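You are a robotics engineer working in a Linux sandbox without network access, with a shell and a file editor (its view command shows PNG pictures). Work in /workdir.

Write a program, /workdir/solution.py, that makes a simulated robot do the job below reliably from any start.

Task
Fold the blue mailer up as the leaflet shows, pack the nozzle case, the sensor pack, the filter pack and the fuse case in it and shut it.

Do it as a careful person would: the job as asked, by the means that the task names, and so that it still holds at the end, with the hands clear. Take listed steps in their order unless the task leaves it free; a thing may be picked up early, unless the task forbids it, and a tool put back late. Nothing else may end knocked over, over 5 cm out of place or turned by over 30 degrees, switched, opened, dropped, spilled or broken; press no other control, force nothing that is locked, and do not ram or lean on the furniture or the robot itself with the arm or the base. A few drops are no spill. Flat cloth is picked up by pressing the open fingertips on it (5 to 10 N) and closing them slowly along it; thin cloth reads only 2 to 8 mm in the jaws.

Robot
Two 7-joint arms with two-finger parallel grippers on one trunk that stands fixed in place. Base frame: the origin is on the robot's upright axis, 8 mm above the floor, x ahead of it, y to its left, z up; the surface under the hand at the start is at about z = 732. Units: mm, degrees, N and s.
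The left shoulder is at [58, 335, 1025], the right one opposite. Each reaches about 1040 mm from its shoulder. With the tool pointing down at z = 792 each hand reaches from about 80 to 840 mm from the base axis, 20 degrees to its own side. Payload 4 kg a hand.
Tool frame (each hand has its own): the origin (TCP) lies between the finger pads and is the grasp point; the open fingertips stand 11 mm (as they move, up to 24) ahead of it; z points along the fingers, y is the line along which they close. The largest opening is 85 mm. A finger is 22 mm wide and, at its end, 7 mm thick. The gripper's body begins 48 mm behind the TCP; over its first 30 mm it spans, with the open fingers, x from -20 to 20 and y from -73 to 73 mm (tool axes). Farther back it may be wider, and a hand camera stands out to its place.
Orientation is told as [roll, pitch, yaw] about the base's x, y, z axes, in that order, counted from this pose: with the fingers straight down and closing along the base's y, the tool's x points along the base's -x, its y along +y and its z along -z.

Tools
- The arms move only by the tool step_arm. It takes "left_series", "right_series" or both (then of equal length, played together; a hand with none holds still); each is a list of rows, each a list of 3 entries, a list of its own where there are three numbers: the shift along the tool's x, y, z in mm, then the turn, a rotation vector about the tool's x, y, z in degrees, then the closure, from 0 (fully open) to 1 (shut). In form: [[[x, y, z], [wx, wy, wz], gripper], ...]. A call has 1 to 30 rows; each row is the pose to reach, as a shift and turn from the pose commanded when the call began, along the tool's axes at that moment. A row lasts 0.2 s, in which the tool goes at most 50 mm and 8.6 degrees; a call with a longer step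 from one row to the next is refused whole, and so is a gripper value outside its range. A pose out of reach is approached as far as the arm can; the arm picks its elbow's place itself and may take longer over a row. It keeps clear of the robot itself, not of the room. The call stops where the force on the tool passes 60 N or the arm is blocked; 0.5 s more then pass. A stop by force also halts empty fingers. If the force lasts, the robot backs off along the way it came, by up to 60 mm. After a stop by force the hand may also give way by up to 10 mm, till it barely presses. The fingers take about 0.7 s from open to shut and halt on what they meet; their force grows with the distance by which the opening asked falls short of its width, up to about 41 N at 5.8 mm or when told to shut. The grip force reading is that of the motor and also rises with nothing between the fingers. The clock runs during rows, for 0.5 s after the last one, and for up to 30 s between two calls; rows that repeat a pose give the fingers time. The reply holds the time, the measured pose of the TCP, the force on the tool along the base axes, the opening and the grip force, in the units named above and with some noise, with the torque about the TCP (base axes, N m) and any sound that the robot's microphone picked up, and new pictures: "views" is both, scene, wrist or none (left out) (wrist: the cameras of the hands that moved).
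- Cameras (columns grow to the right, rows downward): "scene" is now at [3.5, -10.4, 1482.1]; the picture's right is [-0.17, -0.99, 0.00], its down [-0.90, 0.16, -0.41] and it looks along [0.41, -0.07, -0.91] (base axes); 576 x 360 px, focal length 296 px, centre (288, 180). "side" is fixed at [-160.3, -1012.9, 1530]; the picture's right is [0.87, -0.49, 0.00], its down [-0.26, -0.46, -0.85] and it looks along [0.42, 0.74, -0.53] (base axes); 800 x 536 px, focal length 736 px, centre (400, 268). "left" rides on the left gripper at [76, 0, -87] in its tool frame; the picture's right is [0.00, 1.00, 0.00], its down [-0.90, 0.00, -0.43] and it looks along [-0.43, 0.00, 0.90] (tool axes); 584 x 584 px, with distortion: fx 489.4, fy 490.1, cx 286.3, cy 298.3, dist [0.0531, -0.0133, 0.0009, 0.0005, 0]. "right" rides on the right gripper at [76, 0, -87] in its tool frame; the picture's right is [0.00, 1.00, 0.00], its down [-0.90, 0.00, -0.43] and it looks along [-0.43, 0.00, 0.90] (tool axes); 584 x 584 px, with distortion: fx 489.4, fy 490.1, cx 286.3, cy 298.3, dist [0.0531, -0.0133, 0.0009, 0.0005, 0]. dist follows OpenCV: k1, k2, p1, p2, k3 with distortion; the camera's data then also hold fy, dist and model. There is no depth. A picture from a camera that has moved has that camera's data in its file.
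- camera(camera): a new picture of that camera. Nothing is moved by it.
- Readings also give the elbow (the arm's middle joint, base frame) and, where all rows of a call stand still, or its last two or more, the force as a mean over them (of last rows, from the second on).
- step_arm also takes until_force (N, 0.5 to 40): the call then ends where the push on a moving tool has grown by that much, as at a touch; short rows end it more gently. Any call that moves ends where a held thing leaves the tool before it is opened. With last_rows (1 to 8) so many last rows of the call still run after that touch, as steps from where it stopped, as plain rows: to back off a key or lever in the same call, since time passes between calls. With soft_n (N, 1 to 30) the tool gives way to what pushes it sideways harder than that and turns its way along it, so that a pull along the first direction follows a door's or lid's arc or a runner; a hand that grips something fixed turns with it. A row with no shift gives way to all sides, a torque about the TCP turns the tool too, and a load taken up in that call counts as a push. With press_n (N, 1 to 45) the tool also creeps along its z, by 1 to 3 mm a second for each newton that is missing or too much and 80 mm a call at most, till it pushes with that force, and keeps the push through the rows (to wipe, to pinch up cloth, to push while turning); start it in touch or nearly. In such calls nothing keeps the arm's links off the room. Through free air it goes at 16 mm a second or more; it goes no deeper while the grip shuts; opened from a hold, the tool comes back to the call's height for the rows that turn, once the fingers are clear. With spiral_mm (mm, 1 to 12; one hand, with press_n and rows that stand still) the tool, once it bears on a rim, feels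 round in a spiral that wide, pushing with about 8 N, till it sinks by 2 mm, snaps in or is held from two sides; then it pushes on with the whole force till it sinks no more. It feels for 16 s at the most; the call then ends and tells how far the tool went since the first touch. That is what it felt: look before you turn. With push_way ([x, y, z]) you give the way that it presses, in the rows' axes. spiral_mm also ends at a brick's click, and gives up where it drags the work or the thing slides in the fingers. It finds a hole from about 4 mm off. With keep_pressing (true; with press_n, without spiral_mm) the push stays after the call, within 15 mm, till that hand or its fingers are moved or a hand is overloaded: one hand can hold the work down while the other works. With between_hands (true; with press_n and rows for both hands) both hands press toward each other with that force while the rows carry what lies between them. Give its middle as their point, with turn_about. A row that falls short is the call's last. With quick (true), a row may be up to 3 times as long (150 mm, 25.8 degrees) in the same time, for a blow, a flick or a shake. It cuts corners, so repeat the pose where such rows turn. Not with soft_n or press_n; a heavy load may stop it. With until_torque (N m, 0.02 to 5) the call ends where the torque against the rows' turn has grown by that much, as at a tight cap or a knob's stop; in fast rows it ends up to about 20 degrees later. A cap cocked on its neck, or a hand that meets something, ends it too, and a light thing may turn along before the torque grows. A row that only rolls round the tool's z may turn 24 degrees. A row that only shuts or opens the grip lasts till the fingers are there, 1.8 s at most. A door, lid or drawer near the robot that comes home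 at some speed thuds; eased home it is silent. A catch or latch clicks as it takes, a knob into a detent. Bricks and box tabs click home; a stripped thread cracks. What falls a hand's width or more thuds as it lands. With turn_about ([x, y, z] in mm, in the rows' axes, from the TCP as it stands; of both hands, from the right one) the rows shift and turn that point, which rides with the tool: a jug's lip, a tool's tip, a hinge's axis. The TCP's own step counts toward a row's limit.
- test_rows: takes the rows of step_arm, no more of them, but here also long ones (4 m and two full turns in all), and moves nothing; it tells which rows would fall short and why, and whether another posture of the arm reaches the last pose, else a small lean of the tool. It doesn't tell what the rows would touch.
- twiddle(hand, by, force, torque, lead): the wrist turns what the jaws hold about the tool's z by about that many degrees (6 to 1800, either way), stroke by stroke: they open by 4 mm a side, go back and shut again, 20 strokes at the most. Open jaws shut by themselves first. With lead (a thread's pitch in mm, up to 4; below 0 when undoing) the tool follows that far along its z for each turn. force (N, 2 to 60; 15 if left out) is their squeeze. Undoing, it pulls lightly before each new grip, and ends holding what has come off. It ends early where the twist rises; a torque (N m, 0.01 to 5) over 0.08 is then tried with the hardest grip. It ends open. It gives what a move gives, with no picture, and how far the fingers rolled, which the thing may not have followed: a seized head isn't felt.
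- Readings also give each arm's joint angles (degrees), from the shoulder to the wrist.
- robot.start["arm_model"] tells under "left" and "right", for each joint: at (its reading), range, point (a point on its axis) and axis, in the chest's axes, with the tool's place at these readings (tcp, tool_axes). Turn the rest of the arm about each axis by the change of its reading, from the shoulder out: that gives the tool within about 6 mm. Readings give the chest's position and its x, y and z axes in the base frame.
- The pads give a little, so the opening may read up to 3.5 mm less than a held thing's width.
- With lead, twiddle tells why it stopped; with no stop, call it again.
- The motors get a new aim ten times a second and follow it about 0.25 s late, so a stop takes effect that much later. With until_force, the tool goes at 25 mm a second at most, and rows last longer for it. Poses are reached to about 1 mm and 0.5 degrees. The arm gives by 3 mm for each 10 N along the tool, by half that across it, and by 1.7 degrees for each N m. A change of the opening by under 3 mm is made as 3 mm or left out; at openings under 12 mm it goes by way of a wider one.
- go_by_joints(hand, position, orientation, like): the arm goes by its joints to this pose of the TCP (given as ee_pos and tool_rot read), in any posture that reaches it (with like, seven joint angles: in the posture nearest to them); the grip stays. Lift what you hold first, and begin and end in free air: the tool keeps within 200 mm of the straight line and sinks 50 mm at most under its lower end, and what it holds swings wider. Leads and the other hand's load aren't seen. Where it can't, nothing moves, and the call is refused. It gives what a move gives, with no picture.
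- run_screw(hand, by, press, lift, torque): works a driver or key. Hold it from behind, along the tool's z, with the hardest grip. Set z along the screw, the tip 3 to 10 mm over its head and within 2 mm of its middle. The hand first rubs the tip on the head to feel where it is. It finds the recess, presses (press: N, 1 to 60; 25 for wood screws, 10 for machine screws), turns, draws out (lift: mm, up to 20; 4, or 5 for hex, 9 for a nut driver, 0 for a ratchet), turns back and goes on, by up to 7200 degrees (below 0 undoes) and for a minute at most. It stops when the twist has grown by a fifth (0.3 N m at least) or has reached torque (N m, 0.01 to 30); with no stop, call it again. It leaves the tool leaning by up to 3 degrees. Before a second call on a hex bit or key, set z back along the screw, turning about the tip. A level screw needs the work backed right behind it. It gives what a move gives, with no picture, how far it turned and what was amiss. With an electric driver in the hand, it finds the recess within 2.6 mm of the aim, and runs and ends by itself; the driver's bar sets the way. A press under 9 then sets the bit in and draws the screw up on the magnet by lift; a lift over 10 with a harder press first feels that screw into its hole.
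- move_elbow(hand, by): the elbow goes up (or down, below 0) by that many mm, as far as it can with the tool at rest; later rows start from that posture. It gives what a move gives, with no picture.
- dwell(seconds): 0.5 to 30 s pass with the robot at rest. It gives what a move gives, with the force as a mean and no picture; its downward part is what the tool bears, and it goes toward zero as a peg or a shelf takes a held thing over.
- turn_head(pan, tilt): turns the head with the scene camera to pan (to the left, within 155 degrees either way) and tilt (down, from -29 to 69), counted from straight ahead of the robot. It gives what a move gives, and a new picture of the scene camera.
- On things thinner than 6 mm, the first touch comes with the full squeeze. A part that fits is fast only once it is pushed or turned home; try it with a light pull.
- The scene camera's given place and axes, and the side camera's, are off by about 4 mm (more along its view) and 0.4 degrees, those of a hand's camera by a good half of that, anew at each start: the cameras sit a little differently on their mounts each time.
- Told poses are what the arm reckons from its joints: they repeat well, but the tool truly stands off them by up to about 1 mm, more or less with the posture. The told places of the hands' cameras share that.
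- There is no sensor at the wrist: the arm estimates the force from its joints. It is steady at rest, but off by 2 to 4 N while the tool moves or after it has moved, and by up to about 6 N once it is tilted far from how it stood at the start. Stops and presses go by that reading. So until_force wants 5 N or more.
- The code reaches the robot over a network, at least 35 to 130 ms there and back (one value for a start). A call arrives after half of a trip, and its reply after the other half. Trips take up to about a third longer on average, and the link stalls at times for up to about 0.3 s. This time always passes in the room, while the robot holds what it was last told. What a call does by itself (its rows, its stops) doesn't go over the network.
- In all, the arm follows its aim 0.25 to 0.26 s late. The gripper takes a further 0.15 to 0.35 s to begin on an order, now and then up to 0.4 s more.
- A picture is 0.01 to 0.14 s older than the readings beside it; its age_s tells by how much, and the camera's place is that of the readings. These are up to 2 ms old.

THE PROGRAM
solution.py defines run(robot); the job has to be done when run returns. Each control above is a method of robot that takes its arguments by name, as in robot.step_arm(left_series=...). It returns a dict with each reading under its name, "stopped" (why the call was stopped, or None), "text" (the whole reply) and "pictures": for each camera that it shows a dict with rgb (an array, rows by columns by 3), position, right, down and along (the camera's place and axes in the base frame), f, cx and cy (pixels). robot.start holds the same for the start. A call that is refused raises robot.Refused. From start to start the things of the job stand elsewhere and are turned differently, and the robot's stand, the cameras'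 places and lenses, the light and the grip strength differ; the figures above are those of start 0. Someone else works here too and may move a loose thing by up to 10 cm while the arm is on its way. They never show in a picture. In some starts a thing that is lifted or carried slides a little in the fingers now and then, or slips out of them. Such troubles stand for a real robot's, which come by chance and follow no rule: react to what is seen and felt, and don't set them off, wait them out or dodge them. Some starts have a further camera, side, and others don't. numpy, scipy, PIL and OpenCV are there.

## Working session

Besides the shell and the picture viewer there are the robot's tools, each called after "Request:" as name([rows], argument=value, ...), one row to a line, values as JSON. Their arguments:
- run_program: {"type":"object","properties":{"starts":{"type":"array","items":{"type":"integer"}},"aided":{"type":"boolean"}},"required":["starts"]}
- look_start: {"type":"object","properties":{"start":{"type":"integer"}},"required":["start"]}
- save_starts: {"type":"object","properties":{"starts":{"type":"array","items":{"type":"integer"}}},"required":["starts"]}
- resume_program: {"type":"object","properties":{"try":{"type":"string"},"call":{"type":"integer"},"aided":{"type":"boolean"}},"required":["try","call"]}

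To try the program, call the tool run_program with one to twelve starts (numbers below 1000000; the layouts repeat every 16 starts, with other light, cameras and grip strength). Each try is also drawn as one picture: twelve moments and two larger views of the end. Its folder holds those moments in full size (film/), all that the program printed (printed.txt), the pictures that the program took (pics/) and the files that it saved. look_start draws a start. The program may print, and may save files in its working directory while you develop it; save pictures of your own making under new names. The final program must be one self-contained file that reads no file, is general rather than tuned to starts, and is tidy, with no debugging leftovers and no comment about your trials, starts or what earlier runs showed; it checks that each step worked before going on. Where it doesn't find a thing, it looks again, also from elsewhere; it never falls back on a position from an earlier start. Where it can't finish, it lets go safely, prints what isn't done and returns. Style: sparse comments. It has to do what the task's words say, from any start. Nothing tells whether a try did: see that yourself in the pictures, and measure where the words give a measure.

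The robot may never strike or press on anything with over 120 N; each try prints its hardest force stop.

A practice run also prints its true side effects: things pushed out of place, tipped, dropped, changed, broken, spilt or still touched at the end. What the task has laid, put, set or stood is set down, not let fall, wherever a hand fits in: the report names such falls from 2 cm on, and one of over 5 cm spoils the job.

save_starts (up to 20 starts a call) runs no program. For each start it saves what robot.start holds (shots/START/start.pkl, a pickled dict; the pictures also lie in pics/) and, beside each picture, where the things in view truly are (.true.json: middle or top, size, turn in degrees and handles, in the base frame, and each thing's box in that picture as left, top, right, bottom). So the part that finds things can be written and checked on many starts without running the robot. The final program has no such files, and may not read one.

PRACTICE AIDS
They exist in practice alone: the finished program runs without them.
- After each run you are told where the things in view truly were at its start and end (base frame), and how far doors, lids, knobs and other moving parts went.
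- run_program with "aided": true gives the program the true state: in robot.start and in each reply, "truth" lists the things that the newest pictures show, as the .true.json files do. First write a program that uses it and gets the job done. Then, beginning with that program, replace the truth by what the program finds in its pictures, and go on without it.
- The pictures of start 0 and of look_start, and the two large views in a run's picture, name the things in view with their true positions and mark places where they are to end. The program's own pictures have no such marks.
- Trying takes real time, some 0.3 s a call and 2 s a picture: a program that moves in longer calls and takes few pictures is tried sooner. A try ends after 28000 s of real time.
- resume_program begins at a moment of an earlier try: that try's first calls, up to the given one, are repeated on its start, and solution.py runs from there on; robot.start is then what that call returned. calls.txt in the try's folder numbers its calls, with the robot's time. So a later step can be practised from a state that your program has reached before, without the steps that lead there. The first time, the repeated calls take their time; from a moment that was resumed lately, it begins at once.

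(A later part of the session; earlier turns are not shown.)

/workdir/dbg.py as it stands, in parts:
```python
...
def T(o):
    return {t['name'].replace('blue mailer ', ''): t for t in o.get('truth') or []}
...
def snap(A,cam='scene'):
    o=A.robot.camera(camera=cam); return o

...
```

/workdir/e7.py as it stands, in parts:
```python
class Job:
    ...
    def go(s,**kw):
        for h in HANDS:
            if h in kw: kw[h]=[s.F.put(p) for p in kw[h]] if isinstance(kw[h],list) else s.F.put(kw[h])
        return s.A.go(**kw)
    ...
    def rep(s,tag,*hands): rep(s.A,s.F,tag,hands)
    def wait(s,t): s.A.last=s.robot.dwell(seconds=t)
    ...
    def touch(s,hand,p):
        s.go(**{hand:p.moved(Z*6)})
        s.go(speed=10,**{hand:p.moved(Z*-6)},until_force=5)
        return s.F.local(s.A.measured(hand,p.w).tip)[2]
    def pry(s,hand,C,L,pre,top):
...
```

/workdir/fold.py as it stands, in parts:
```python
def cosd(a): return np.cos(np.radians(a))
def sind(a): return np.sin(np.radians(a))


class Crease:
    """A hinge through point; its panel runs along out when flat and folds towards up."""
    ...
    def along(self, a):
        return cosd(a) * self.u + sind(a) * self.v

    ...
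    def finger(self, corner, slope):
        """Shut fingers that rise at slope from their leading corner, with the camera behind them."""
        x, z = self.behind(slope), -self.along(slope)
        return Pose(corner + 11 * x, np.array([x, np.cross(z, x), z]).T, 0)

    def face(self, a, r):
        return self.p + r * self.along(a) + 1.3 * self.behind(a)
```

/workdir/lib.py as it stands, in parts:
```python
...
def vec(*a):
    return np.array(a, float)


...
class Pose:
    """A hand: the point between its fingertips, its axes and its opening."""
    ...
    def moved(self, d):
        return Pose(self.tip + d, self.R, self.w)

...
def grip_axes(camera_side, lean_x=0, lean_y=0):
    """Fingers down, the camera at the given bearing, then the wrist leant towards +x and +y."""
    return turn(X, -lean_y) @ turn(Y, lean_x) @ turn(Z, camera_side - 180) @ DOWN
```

```bash
cd /workdir && ls && cat lib.py dbg.py fold.py e7.py r.py mk.sh
```

```text
dbg.py
e1.py
e2.py
e3.py
e4.py
e5.py
e6.py
e7.py
fold.py
lib.py
mk.sh
o16.py
pics
r.py
runs
shots
solution.py
start0
tr.py
v
vis.py
import numpy as np, cv2
from scipy.spatial.transform import Rotation as Rot

HANDS = ('left', 'right')
DOWN = np.diag([-1., 1., -1.])
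X, Y, Z = np.eye(3)
LOWEST_BEARING = {'left': -215, 'right': -145}


def vec(*a):
    return np.array(a, float)


def unit(v):
    return np.asarray(v, float) / np.linalg.norm(v)


def turn(axis, deg):
    return Rot.from_rotvec(unit(axis) * deg, degrees=True).as_matrix()


def rotvec(R):
    return Rot.from_matrix(R).as_rotvec(degrees=True)


def tip_ahead(width):
    return 11 + np.sqrt(57.5 ** 2 - (width / 2 - 5.7) ** 2) - 44.2


class Pose:
    """A hand: the point between its fingertips, its axes and its opening."""

    def __init__(self, tip, R, w):
        self.tip, self.R, self.w = np.array(tip, float), R, float(w)

    @property
    def tcp(self):
        return self.tip - tip_ahead(self.w) * self.R[:, 2]

    def moved(self, d):
        return Pose(self.tip + d, self.R, self.w)

    def opened(self, w):
        return Pose(self.tip, self.R, w)

    def turned(self, point, axis, deg):
        T = turn(axis, deg)
        return Pose(point + T @ (self.tip - point), T @ self.R, self.w)

    def angles(self, hand):
        """The lean as a level rotation vector, and the camera's bearing within the wrist's range."""
        z = self.R[:, 2]
        lean = np.cross(-Z, z)
        lean *= np.degrees(np.arccos(np.clip(-z[2], -1, 1))) / max(np.linalg.norm(lean), 1e-9)
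        x = Rot.from_rotvec(-lean, degrees=True).apply(self.R[:, 0])
        low = LOWEST_BEARING[hand]
        return np.array([lean[0], lean[1], (np.degrees(np.arctan2(x[1], x[0])) - low) % 360 + low])

    def towards(self, other, t, hand):
        a = self.angles(hand) * (1 - t) + other.angles(hand) * t
        R = Rot.from_rotvec([a[0], a[1], 0], degrees=True).as_matrix() @ turn(Z, a[2] - 180) @ DOWN
        return Pose(self.tip + (other.tip - self.tip) * t, R, self.w + (other.w - self.w) * t)


class Arms:
    def __init__(self, robot):
        self.robot, self.last = robot, robot.start
        self.aim = {h: self.measured(h) for h in HANDS}
        self.aim = {h: Pose(p.tip, p.R, min(p.w, 85)) for h, p in self.aim.items()}

    def measured(self, hand, w=None):
        R = Rot.from_euler('xyz', self.last[hand + '_tool_rot'], degrees=True).as_matrix() @ DOWN
        w = float(np.clip(self.last[hand + '_grip_width'], 0, 85)) if w is None else w
        return Pose(np.array(self.last[hand + '_ee_pos']) + tip_ahead(w) * R[:, 2], R, w)

    def force(self, hand):
        return np.array(self.last[hand + '_wrist_force'])

    def sync(self, *hands):
        for h in hands:
            self.aim[h] = self.measured(h, self.aim[h].w)

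    def rows(self, hand, poses):
        a = self.aim[hand]
        return [[(a.R.T @ (p.tcp - a.tcp)).tolist(), rotvec(a.R.T @ p.R).tolist(),
                 float(np.clip(1 - p.w / 85, 0, 1))] for p in poses]

    def play(self, paths, **options):
        n = len(next(iter(paths.values())))
        for i in range(0, n, 30):
            series = {h + '_series': self.rows(h, p[i:i + 30]) for h, p in paths.items()}
            self.last = self.robot.step_arm(**series, **options)
            for h, p in paths.items():
                self.aim[h] = p[min(n, i + 30) - 1]
            if self.last['stopped'] or 'short by' in self.last['text']:
                self.sync(*paths)
                break
        return self.last

    def go(self, speed=200, **kw):
        """Moves one or both hands through lists of poses, in step with each other."""
        ways = {h: kw.pop(h) for h in HANDS if h in kw}
        ways = {h: [self.aim[h]] + (w if isinstance(w, list) else [w]) for h, w in ways.items()}
        paths = {h: [] for h in ways}
        for k in range(1, max(map(len, ways.values()))):
            legs = {h: (w[min(k - 1, len(w) - 1)], w[min(k, len(w) - 1)]) for h, w in ways.items()}
            n = max(max(np.linalg.norm(b.tcp - a.tcp) / min(42, speed * 0.2),
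                        np.linalg.norm(b.angles(h) - a.angles(h)) / 7, 1) for h, (a, b) in legs.items())
            n = int(np.ceil(n - 1e-6))
            for h, (a, b) in legs.items():
                paths[h] += [a.towards(b, (i + 1) / n, h) for i in range(n)]
        return self.play(paths, **kw)


class Frame:
    def __init__(self, origin, yaw):
        self.o, self.yaw, self.R = np.array(origin, float), yaw, turn(Z, yaw)

    def at(self, *p):
        return self.o + self.R @ vec(*p)

    def local(self, p):
        return self.R.T @ (p - self.o)

    def put(self, p):
        return Pose(self.o + self.R @ p.tip, self.R @ p.R, p.w)


def grip_axes(camera_side, lean_x=0, lean_y=0):
    """Fingers down, the camera at the given bearing, then the wrist leant towards +x and +y."""
    return turn(X, -lean_y) @ turn(Y, lean_x) @ turn(Z, camera_side - 180) @ DOWN

# ---- dev helpers
def T(o):
    return {t['name'].replace('blue mailer ', ''): t for t in o.get('truth') or []}
SHORT={'left':'L','right':'R','front':'f','back':'b','wall':'W','ear':'E','outer':'o','inner':'i','top':'T','lid':'lid','wing':'wg','tuck':'tk','flap':''}
ONLY=None
def angs(o):
    t=T(o)
    s=' '.join('%s=%.0f'%(''.join(SHORT[w] for w in n.split()),v['now']) for n,v in sorted(t.items()) if 'now' in v and abs(v['now'])>0.6)
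    m=t.get('blue mailer')
    return s+(' M%s y%.0f t%.0f'%(m['centre'],m['yaw'],m['tilt']) if m else '')
def true_frame(o):
    t=T(o); m=t['blue mailer']
    return Frame([m['centre'][0],m['centre'][1],m['foot_top_z'][0]],m['yaw'])
def rep(A,F,tag,hands=('left','right'),a=True):
    s=tag+' t=%.0f'%A.last['clock']
    for h in hands:
        m=A.measured(h)
        s+=' |%s %s w%.1f F%s'%(h[0],np.round(F.local(m.tip),1).tolist(),m.w,np.round(F.R.T@A.force(h),1).tolist())
    print(s, 'STOP:'+str(A.last['stopped'])[8:50] if A.last['stopped'] else '', angs(A.last) if a else '')
    for l in A.last['text'].split('\n'):
        if not (l.startswith(('left_','right_','clock','chest','head pan')) or 'joints allow' in l or l.startswith('stopped')): print('    >>',l[:200])
def snap(A,cam='scene'):
    o=A.robot.camera(camera=cam); return o

def look_pose(cam_pos,target,right,w=85):
    a=unit(np.array(target,float)-cam_pos)
    r=np.array(right,float);r=unit(r-a*(a@r))
    C=np.array([r,np.cross(a,r),a]).T
    Ct=np.array([[0,1,0],[-0.9026,0,-0.4305],[-0.4305,0,0.9026]]).T
    R=Rot.from_matrix(C@Ct.T).as_matrix()
    return Pose(np.array(cam_pos)-R@vec(76,0,-87)+tip_ahead(w)*R[:,2],R,w)

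PIV={'left outer wall':(-98,0),'right outer wall':(98,0),'front wall':(0,-56.5),'back wall':(0,56.5)}
def fine_frame(o,z):
    t=T(o); m=t['blue mailer']
    ys=[]
    for n,v in t.items():
        if n in ('left outer wall','right outer wall','left inner wall','right inner wall','left wall top','right wall top'):
            s=-1 if n.startswith('left') else 1
            ys.append(np.degrees(np.arctan2(v['axis'][1]*-s,v['axis'][0]*-s))-90)
    ys=[m['yaw']]+[(y-m['yaw']+180)%360-180+m['yaw'] for y in ys[:1]]
    return Frame([m['centre'][0],m['centre'][1],z],np.mean(ys))
def now(A,n): return T(A.last).get(n,{}).get('now',np.nan)

def cosd(a): return np.cos(np.radians(a))
def sind(a): return np.sin(np.radians(a))


class Crease:
    """A hinge through point; its panel runs along out when flat and folds towards up."""

    def __init__(self, point, out, up=Z):
        self.p, self.u, self.v = np.array(point, float), np.array(out, float), np.array(up, float)

    def along(self, a):
        return cosd(a) * self.u + sind(a) * self.v

    def behind(self, a):
        return self.along(a - 90)

    def finger(self, corner, slope):
        """Shut fingers that rise at slope from their leading corner, with the camera behind them."""
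        x, z = self.behind(slope), -self.along(slope)
        return Pose(corner + 11 * x, np.array([x, np.cross(z, x), z]).T, 0)

    def face(self, a, r):
        return self.p + r * self.along(a) + 1.3 * self.behind(a)

class Job:
    def __init__(s,robot):
        s.robot=robot; s.A=Arms(robot); s.z=T(robot.start)['blue mailer']['foot_top_z'][0]; s.see()
    def see(s):
        s.F=fine_frame(s.A.last,s.z)
    def go(s,**kw):
        for h in HANDS:
            if h in kw: kw[h]=[s.F.put(p) for p in kw[h]] if isinstance(kw[h],list) else s.F.put(kw[h])
        return s.A.go(**kw)
    def at(s,h):
        p=s.A.aim[h]; return Pose(s.F.local(p.tip),s.F.R.T@p.R,p.w)
    def rep(s,tag,*hands): rep(s.A,s.F,tag,hands)
    def wait(s,t): s.A.last=s.robot.dwell(seconds=t)
    def hold(s,hand,p,n=40):
        s.go(**{hand:p.moved(Z*8)})
        s.go(**{hand:[p.moved(Z*8)]*8},press_n=n,keep_pressing=True,push_way=(s.A.aim[hand].R.T@-Z).tolist())
        s.A.sync(hand)
    def touch(s,hand,p):
        s.go(**{hand:p.moved(Z*6)})
        s.go(speed=10,**{hand:p.moved(Z*-6)},until_force=5)
        return s.F.local(s.A.measured(hand,p.w).tip)[2]
    def pry(s,hand,C,L,pre,top):
        out=C.finger(C.p+(L+6)*C.u-Z*C.p[2],90)
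        s.go(**{hand:out.moved(Z*60)})
        z0=s.touch(hand,out)-0.3
        arc=lambda a:C.finger(C.face(a,L-pre)+Z*z0,90)
        s.go(speed=30,**{hand:[arc(0)]*2}); s.rep('preload',hand)
        s.go(speed=100,**{hand:[arc(a) for a in np.linspace(0,top,9)[1:]]+[arc(top)]*10}); s.rep('pried',hand)
        s.go(speed=80,**{hand:[arc(a) for a in np.linspace(top,top*.4,4)]+[out.moved(Z*L*sind(top*.4)+C.u*5),out.moved(Z*3+C.u*5)]}); s.rep('rest',hand)
        return z0
    def front(s,hand,other):
        C=Crease([35,-56.5,1.3],-Y); hp=Pose([35,25,0],grip_axes(90,0,25),85)
        s.go(**{other:hp.moved(Z*80),hand:C.finger(vec(35,-119,80),90)})
        s.hold(other,hp)
        z0=s.pry(hand,C,57,13,60); C.p[2]+=z0
        def P(a):
            slope=np.interp(a,[15,45,70,120],[90,65,62,72])
            if a>=62: return C.finger(C.face(a,45),slope)
            return C.finger(C.face(a,57-np.interp(a,[15,45],[3,0]))-12*C.along(slope),slope)
        s.go(speed=80,**{hand:[P(a) for a in range(15,61,5)]}); s.rep('60',hand)
        s.go(speed=80,**{hand:[P(a) for a in range(65,151,5)]}); s.wait(6); s.rep('over',hand)
        s.go(speed=150,**{hand:[P(a) for a in range(140,64,-15)]+[P(65).moved(vec(0,-30,70))]}); s.rep('off',hand)
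    def back(s,hand,other):
        C=Crease([0,56.5,1.3],Y); hp=Pose([0,-22,0],grip_axes(-90,0,-8),85)
        s.go(**{hand:s.at(hand).moved(Z*90)})
        s.go(**{other:hp.moved(Z*90),hand:C.finger(vec(0,280,90),90)})
        s.hold(other,hp); s.see()
        z0=s.pry(hand,C,217,4,30); C.p[2]+=z0
        def P(a):
            slope=np.interp(a,[6,20,45],[80,50,45])
            return C.finger(C.face(a,np.interp(a,[6,40,75],[215,213,208]))-np.interp(a,[6,20],[14,20])*C.along(slope),slope)
        s.go(speed=150,**{hand:[P(a) for a in range(6,43,4)]}); s.rep('42',hand)
        s.go(speed=150,**{hand:[P(a) for a in range(46,79,4)]}); s.rep('78',hand)
        for r in (130,80,45):
            s.go(speed=100,**{hand:C.finger(C.face(78,r),45)}); s.rep('r%d'%r,hand)
        Q=lambda a:C.finger(C.face(a,45),45)
        s.go(speed=80,**{hand:[Q(a) for a in range(80,121,5)]}); s.rep('120',hand)
        s.go(speed=80,**{hand:[Q(a) for a in range(125,161,5)]}); s.wait(6); s.rep('over',hand,other)
        s.go(speed=150,**{hand:[Q(a) for a in range(140,64,-15)]+[Q(65).moved(vec(0,70,50))]}); s.rep('off',hand)

    def carry(s,hand,other,G):
        p=Pose([0,-58,28],grip_axes(180 if hand=='left' else 0),30)
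        s.go(**{other:[s.at(other).moved(Z*100)],hand:s.at(hand).moved(Z*110)}); s.see()
        s.go(**{hand:p.moved(Z*70),other:Pose([0,260,260],s.at(other).R,0)})
        s.go(speed=100,**{hand:[p,p.opened(0)]}); s.rep('grip',hand)
        s.F=G; s.go(speed=100,**{hand:p.opened(0).moved(Z*.5)}); s.rep('carried',hand)
        s.go(speed=100,**{hand:[p,p.moved(Z*90)]}); s.see(); s.rep('off',hand)
    def hold_base(s,side):
        other='left' if side>0 else 'right'
        hp=Pose([-25*side,-5,0],grip_axes(90+90*side,-25*side,0),0)
        s.go(**{other:hp.moved(Z*90)}); s.hold(other,hp); s.see()
    def ear(s,side,end,top=135):
        hand='right' if side>0 else 'left'; wall='back wall' if end>0 else 'front wall'; name=('right ' if side>0 else 'left ')+wall.split()[0]+' ear'
        tilt=now(s.A,wall); tilt=85 if np.isnan(tilt) else tilt
        C=Crease([95*side,end*(56.5+22*cosd(tilt)),16],X*side,-Y*end)
        def P(a):
            R=grip_axes(90-90*side,side*np.interp(a,[20,110],[35 if end>0 else 0,0]),-np.interp(a,[40,110],[0,15 if end>0 else 0]))
            return Pose(C.p+40*C.along(a)+13.8*C.behind(a),R,0)
        first=P(-25); far=first.moved(X*side*45)
        s.go(**{hand:[far.moved(Z*100),far,first]})
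        s.go(speed=100,**{hand:[P(a) for a in range(-15,top+1,10)]}); s.wait(5); s.rep(name,hand)
        s.go(speed=150,**{hand:[P(a) for a in range(top-15,69,-15)]+[P(60).moved(X*side*20),P(60).moved(X*side*50+Z*100)]}); s.rep('off')
def run(robot):
    J=Job(robot); J.front('left','right'); J.back('right','left')
    J.carry('left','right',Frame([480,15,J.z],-90))
    J.go(right=Pose([200,0,200],grip_axes(0),0))
    J.hold_base(1); J.ear(1,1); J.ear(1,-1)
#!/bin/bash
cat lib.py dbg.py "$@" > solution.py
```

```bash
cd /workdir && cat runs/027_start10/printed.txt | cut -c1-260 && cat runs/027_start10/calls.txt | cut -c1-200 && ls runs/027_start10 runs/027_start10/*/ | head -80
```

```text
preload t=18 |l [35.5, -125.2, -0.6] w0.0 F[2.4, -19.2, 5.9]   M[538.0, 18.0, 741.0] y-175 t0
pried t=22 |l [35.5, -91.1, 37.2] w0.0 F[1.4, -0.3, 0.2]  fW=2 M[539.0, 17.0, 741.0] y-176 t0
rest t=24 |l [35.6, -136.1, 2.5] w0.0 F[0.0, -0.7, 1.2]  fW=2 M[539.0, 17.0, 741.0] y-176 t0
60 t=27 |l [33.1, -101.1, 39.2] w0.0 F[4.7, -16.5, 15.1]  fW=50 M[540.0, 15.0, 741.0] y-177 t0
over t=38 |l [35.4, -32.1, 23.4] w0.0 F[2.0, -7.3, 7.9]  fW=144 LfE=-20 RfE=-20 M[540.0, 15.0, 741.0] y-177 t0
off t=41 |l [35.2, -116.2, 104.8] w0.0 F[0.7, 1.0, 0.5]  fW=84 RfE=-7 M[540.0, 16.0, 741.0] y-177 t0
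preload t=54 |r [-0.4, 285.0, -0.4] w0.0 F[-0.4, 5.6, 1.0]  fW=84 LfE=-7 RfE=-7 M[540.0, 15.0, 741.0] y-177 t0
pried t=58 |r [-0.4, 254.9, 106.4] w0.0 F[0.4, 4.2, -0.3]  bW=15 fW=84 LfE=-7 lid=18 RfE=-7 tk=5 M[540.0, 15.0, 741.0] y-177 t0
rest t=61 |r [0.3, 295.3, 2.8] w0.0 F[-0.8, 0.4, -0.4]  fW=84 LfE=-7 lid=3 RfE=-7 M[540.0, 15.0, 741.0] y-177 t0
42 t=65 |r [-0.3, 209.3, 120.3] w0.0 F[-1.1, 0.4, -1.1]  bW=28 fW=84 LfE=-7 lid=18 RfE=-7 tk=4 M[540.0, 15.0, 741.0] y-177 t0
78 t=67 |r [-0.6, 95.0, 181.9] w0.0 F[-0.1, 0.1, -1.1]  bW=69 fW=84 LfE=-7 lid=17 RfE=-7 tk=4 M[540.0, 15.0, 741.0] y-177 t0
r130 t=69 |r [-0.7, 92.7, 120.0] w0.0 F[-2.3, 0.7, -0.4]  bW=71 fW=84 LfE=-7 lid=13 RfE=-7 tk=1 M[540.0, 15.0, 741.0] y-177 t0
r80 t=70 |r [-1.4, 83.0, 71.0] w0.0 F[-2.1, 2.2, 1.2]  bW=75 fW=84 LfE=-7 lid=11 RfE=-7 tk=1 M[540.0, 15.0, 741.0] y-177 t0
r45 t=72 |r [-0.6, 77.3, 37.1] w0.0 F[-2.8, 4.1, -4.0]  bW=75 fW=84 LfE=-7 lid=6 RfE=-7 M[540.0, 15.0, 741.0] y-177 t0
120 t=74 |r [-0.5, 47.5, 34.4] w0.0 F[1.5, 7.5, 3.2]  bW=114 fW=84 LfE=-7 lid=-9 RfE=-7 M[540.0, 15.0, 741.0] y-177 t0
over t=83 |r [-1.1, 31.2, 23.5] w0.0 F[8.2, 18.6, 25.9] |l [0.2, -24.9, 2.5] w85.0 F[7.2, -6.5, 39.0]  bW=142 fW=84 LbE=-16 LfE=-7 lid=-56 RbE=-16 RfE=-7 M[541.0, 15.0, 741.0] y-177 t0
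off t=86 |r [-0.8, 153.1, 83.2] w0.0 F[-1.8, -1.2, -1.2]  bW=78 fW=84 LfE=-7 lid=-28 RfE=-7 tk=1 M[541.0, 15.0, 741.0] y-177 t0
grip t=94 |l [0.8, -57.9, 5.0] w2.7 F[0.3, 0.4, 0.3]  bW=74 fW=90 LbE=-4 LfE=-7 RbE=-4 RfE=-7 tk=1 M[540.0, 19.0, 742.0] y-177 t0
carried t=97 |l [0.2, -58.8, 5.8] w2.7 F[1.2, -0.1, -0.1]  bW=73 fW=89 LbE=-4 LfE=-7 RbE=-4 RfE=-7 M[478.0, 14.0, 742.0] y-90 t0
off t=99 |l [0.2, -57.0, 95.8] w30.0 F[-0.0, -0.7, 0.3]  bW=73 fW=84 LbE=-4 LfE=-7 lid=-27 RbE=-4 RfE=-7 M[477.0, 15.0, 741.0] y-90 t0
right back ear t=118 |r [76.7, 25.0, 16.3] w0.0 F[1.2, 0.4, -0.2]  bW=77 fW=84 LbE=-4 LfE=-7 RbE=137 RfE=-7 M[477.0, 15.0, 741.0] y-90 t0
off t=121  bW=76 fW=84 LbE=-4 LfE=-7 lid=-27 RbE=79 M[477.0, 15.0, 741.0] y-90 t0
right front ear t=132 |r [76.5, -20.5, 16.6] w0.0 F[1.2, 0.5, 0.1]  bW=76 fW=81 LbE=-4 LfE=-7 RbE=79 RfE=136 M[477.0, 15.0, 741.0] y-90 t0
off t=136  bW=76 fW=80 LbE=-4 LfE=-7 lid=-27 RbE=79 RfE=79 M[477.0, 15.0, 741.0] y-90 t0
1 6.8 s step_arm
2 9.4 s step_arm
3 10.5 s step_arm
4 12.7 s step_arm
5 13.5 s step_arm
6 14.5 s step_arm
7 16.2 s step_arm
8 17.8 s step_arm
9 22.0 s step_arm
10 24.2 s step_arm
11 26.8 s step_arm
12 31.0 s step_arm
13 37.6 s dwell
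14 40.8 s step_arm
15 42.0 s step_arm
16 44.8 s step_arm
17 46.2 s step_arm
18 48.4 s step_arm
19 49.9 s step_arm
20 50.9 s step_arm
21 52.5 s step_arm
22 53.8 s step_arm
23 58.0 s step_arm
24 61.1 s step_arm
25 64.6 s step_arm
26 67.1 s step_arm
27 69.2 s step_arm
28 70.5 s step_arm
29 71.5 s step_arm
30 73.8 s step_arm
31 76.0 s step_arm
32 82.6 s dwell
33 85.8 s step_arm
34 87.7 s step_arm
35 91.2 s step_arm
36 93.7 s step_arm
37 97.1 s step_arm
38 98.9 s step_arm
39 100.9 s step_arm
40 102.5 s step_arm
41 103.8 s step_arm
42 106.0 s step_arm
43 108.6 s step_arm
44 112.4 s step_arm
45 118.0 s dwell
46 120.6 s step_arm
47 123.0 s step_arm
48 126.8 s step_arm
49 132.4 s dwell
50 135.6 s step_arm
runs/027_start10:
calls.txt
film
film.png
pics
printed.txt
solution.py

runs/027_start10/film/:
00_0s.png
01_13s.png
02_24s.png
03_38s.png
04_50s.png
05_65s.png
06_70s.png
07_83s.png
08_94s.png
09_106s.png
10_121s.png
11_136s.png

runs/027_start10/pics/:
000_left.json
000_left.png
000_right.json
000_right.png
000_scene.json
000_scene.png
000_side.json
000_side.png
```

```bash
cd /workdir
cat > e8.py <<'EOF'
def jaws(side,pad,lean,w):
    """pad: (u,z) of the inner finger's pad corner"""
    e=vec(side*cosd(lean),0,-sind(lean))
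    return Pose(vec(side*pad[0],0,pad[1])+e*w/2,grip_axes(-90,side*lean,0),w)
class Job2(Job):
    def lift_side(s,side):
        hand='right' if side>0 else 'left'
        C=Crease([98*side,0,1.3],X*side)
        z0=s.pry(hand,C,119.5,4,45); C.p[2]+=z0
        def P(a):
            slope=np.interp(a,[8,25,50],[80,50,45])
            return C.finger(C.face(a,np.interp(a,[8,40,75],[118,116,112]))-np.interp(a,[8,25],[14,18])*C.along(slope),slope)
        s.go(speed=150,**{hand:[P(a) for a in range(8,49,5)]}); s.rep('48',hand)
        s.go(speed=150,**{hand:[P(a) for a in range(53,89,5)]}); s.rep('88',hand)
        H=Crease([96*side,0,59],X*side)
        Q=lambda a:H.finger(H.face(a,45),np.interp(a,[100,180],[45,80]))
        s.go(speed=100,**{hand:[Q(a) for a in range(100,141,10)]}); s.rep('140',hand)
        s.go(speed=100,**{hand:[Q(a) for a in range(150,191,10)]}); s.wait(5); s.rep('190',hand); snap(s.A,'left')
        s.go(speed=150,**{hand:[Q(a) for a in range(175,99,-15)]+[P(a) for a in (80,70,60,50)]+[P(50).moved(vec(40*side,0,30))]}); s.rep('off',hand); snap(s.A,'left')
EOF
cat > r.py <<'EOF'
def run(robot):
    J=Job2(robot); J.lift_side(1)
EOF
./mk.sh fold.py e7.py e8.py r.py
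```

```text
(no output)
```

Request:
resume_program(try="027_start10", call=50, aided=true)

```text
start 10: the program ran to its end; ended at 168 s after 14 calls; force stops 0; side effects: spares mailer is still touched; picture: runs/028_start10/film.png
truly, at the start (base frame, mm): blue mailer middle [538.0, 18.0, 741.0], turned -175.0 degrees; nozzle case middle [432.0, 307.0, 748.0], turned 39.0 degrees; blue mailer inside top [538.0, 14.0, 743.0], turned -175.0 degrees; sensor pack middle [598.0, 303.0, 748.0], turned -131.0 degrees; filter pack middle [379.0, -230.0, 748.0], turned 130.0 degrees; fuse case middle [552.0, -352.0, 748.0], turned 171.0 degrees; blue mailer front wall middle [531.0, 102.0, 741.0], turned to 0.0 degrees (shut 90.0, open 0.0); blue mailer right front ear middle [412.0, 92.0, 741.0], turned to -0.0 degrees (shut 90.0, open 0.0); blue mailer tuck flap middle [557.0, -229.0, 741.0], turned to -0.0 degrees (shut 90.0, open 0.0); blue mailer right lid wing middle [444.0, -159.0, 741.0], turned to 0.0 degrees (shut 90.0, open 0.0); blue mailer lid middle [551.0, -150.0, 741.0], turned to -0.0 degrees (shut 90.0, open 0.0); blue mailer left front ear middle [651.0, 111.0, 741.0], turned to -0.0 degrees (shut 90.0, open 0.0); blue mailer back wall middle [545.0, -67.0, 741.0], turned to -0.0 degrees (shut 90.0, open 0.0); blue mailer right outer wall middle [411.0, 8.0, 741.0], turned to -0.0 degrees (shut 90.0, open 0.0); blue mailer right back ear middle [425.0, -75.0, 741.0], turned to 0.0 degrees (shut 90.0, open 0.0); blue mailer left lid wing middle [659.0, -142.0, 741.0], turned to 0.0 degrees (shut 90.0, open 0.0)
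truly, at the end (base frame, mm): blue mailer middle [478.0, 15.0, 741.0], turned -90.0 degrees; nozzle case middle [432.0, 307.0, 748.0], turned 39.0 degrees; blue mailer inside top [482.0, 15.0, 743.0], turned -90.0 degrees; sensor pack middle [598.0, 303.0, 748.0], turned -131.0 degrees; filter pack middle [379.0, -230.0, 748.0], turned 130.0 degrees; fuse case middle [552.0, -352.0, 748.0], turned 171.0 degrees; blue mailer front wall middle [417.0, 15.0, 769.0], turned to 80.3 degrees (shut 90.0, open 0.0); blue mailer back wall middle [541.0, 15.0, 769.0], turned to 76.5 degrees (shut 90.0, open 0.0); blue mailer left outer wall middle [478.0, 142.0, 742.0], turned to 0.5 degrees (shut 90.0, open 0.0); blue mailer left front ear middle [414.0, 135.0, 768.0], turned to -7.4 degrees (shut 90.0, open 0.0); blue mailer left back ear middle [543.0, 134.0, 767.0], turned to -3.5 degrees (shut 90.0, open 0.0); blue mailer right inner wall middle [477.0, -175.0, 741.0], turned to 0.0 degrees (shut 90.0, open 0.0); blue mailer left wall top middle [478.0, 174.0, 742.0], turned to -0.0 degrees (shut 90.0, open 0.0); blue mailer right wall top middle [477.0, -144.0, 741.0], turned to -0.2 degrees (shut 90.0, open 0.0); blue mailer lid middle [583.0, 14.0, 839.0], turned to -27.0 degrees (shut 90.0, open 0.0); blue mailer right front ear middle [440.0, -85.0, 772.0], turned to 79.1 degrees (shut 90.0, open 0.0)
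truly, parts that move: blue mailer front wall turns from 90 (shut) to 0 (open) degrees: 0 at the start, 0 to 143.7 on the way, 80.3 at the end; blue mailer right front ear turns from 90 (shut) to 0 (open) degrees: -0 at the start, -20.5 to 136.1 on the way, 79.1 at the end; blue mailer tuck flap turns from 90 (shut) to 0 (open) degrees: -0 at the start, -0 to 5.2 on the way, 1.1 at the end; blue mailer right lid wing turns from 90 (shut) to 0 (open) degrees: 0 at the start, 0 to 0 on the way, -0 at the end; blue mailer lid turns from 90 (shut) to 0 (open) degrees: -0 at the start, -55.7 to 18.2 on the way, -27 at the end; blue mailer left front ear turns from 90 (shut) to 0 (open) degrees: -0 at the start, -20.5 to -0 on the way, -7.4 at the end; blue mailer back wall turns from 90 (shut) to 0 (open) degrees: -0 at the start, -0 to 142.2 on the way, 76.5 at the end; blue mailer right outer wall turns from 90 (shut) to 0 (open) degrees: -0 at the start, -0 to 0.2 on the way, 0.1 at the end
preload t=142 |r [228.5, -0.4, -0.3] w0.0 F[6.0, 0.2, 2.3]  bW=76 fW=80 LbE=-4 LfE=-7 RfE=79 M[478.0, 15.0, 741.0] y-90 t0
pried t=146 |r [191.4, -0.9, 81.4] w0.0 F[0.7, 0.1, -1.0]  bW=76 fW=80 LbE=-4 LfE=-7 RbE=79 RfE=79 M[478.0, 15.0, 741.0] y-90 t0
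rest t=149 |r [239.9, -1.0, 2.8] w0.0 F[0.3, 0.6, 0.3]  bW=76 fW=80 LbE=-4 LfE=-7 lid=-27 M[478.0, 15.0, 741.0] y-90 t0
48 t=152 |r [171.5, -0.4, 64.6] w0.0 F[-0.2, 1.3, -1.0]  bW=76 fW=80 LbE=-4 LfE=-7 RbE=79 RfE=79 M[478.0, 15.0, 741.0] y-90 t0
88 t=154 |r [98.6, -1.1, 92.3] w0.0 F[0.0, 1.9, -1.9]  bW=76 fW=80 LbE=-4 LfE=-7 RbE=79 RfE=79 M[478.0, 15.0, 741.0] y-90 t0
140 t=157 |r [72.7, -1.0, 83.2] w0.0 F[-0.7, 0.7, -0.1]  bW=76 fW=80 LbE=-4 LfE=-7 RbE=79 RfE=79 M[478.0, 15.0, 741.0] y-90 t0
190 t=164 |r [62.3, -1.6, 49.6] w0.0 F[-0.9, 0.2, -0.1]  bW=76 fW=80 LbE=-4 LfE=-7 RbE=79 RfE=79 M[478.0, 15.0, 741.0] y-90 t0
off t=168 |r [207.0, -0.8, 96.5] w0.0 F[-0.3, 1.0, -0.8]  bW=76 fW=80 LbE=-4 LfE=-7 lid=-27 RfE=79 M[478.0, 15.0, 741.0] y-90 t0
```

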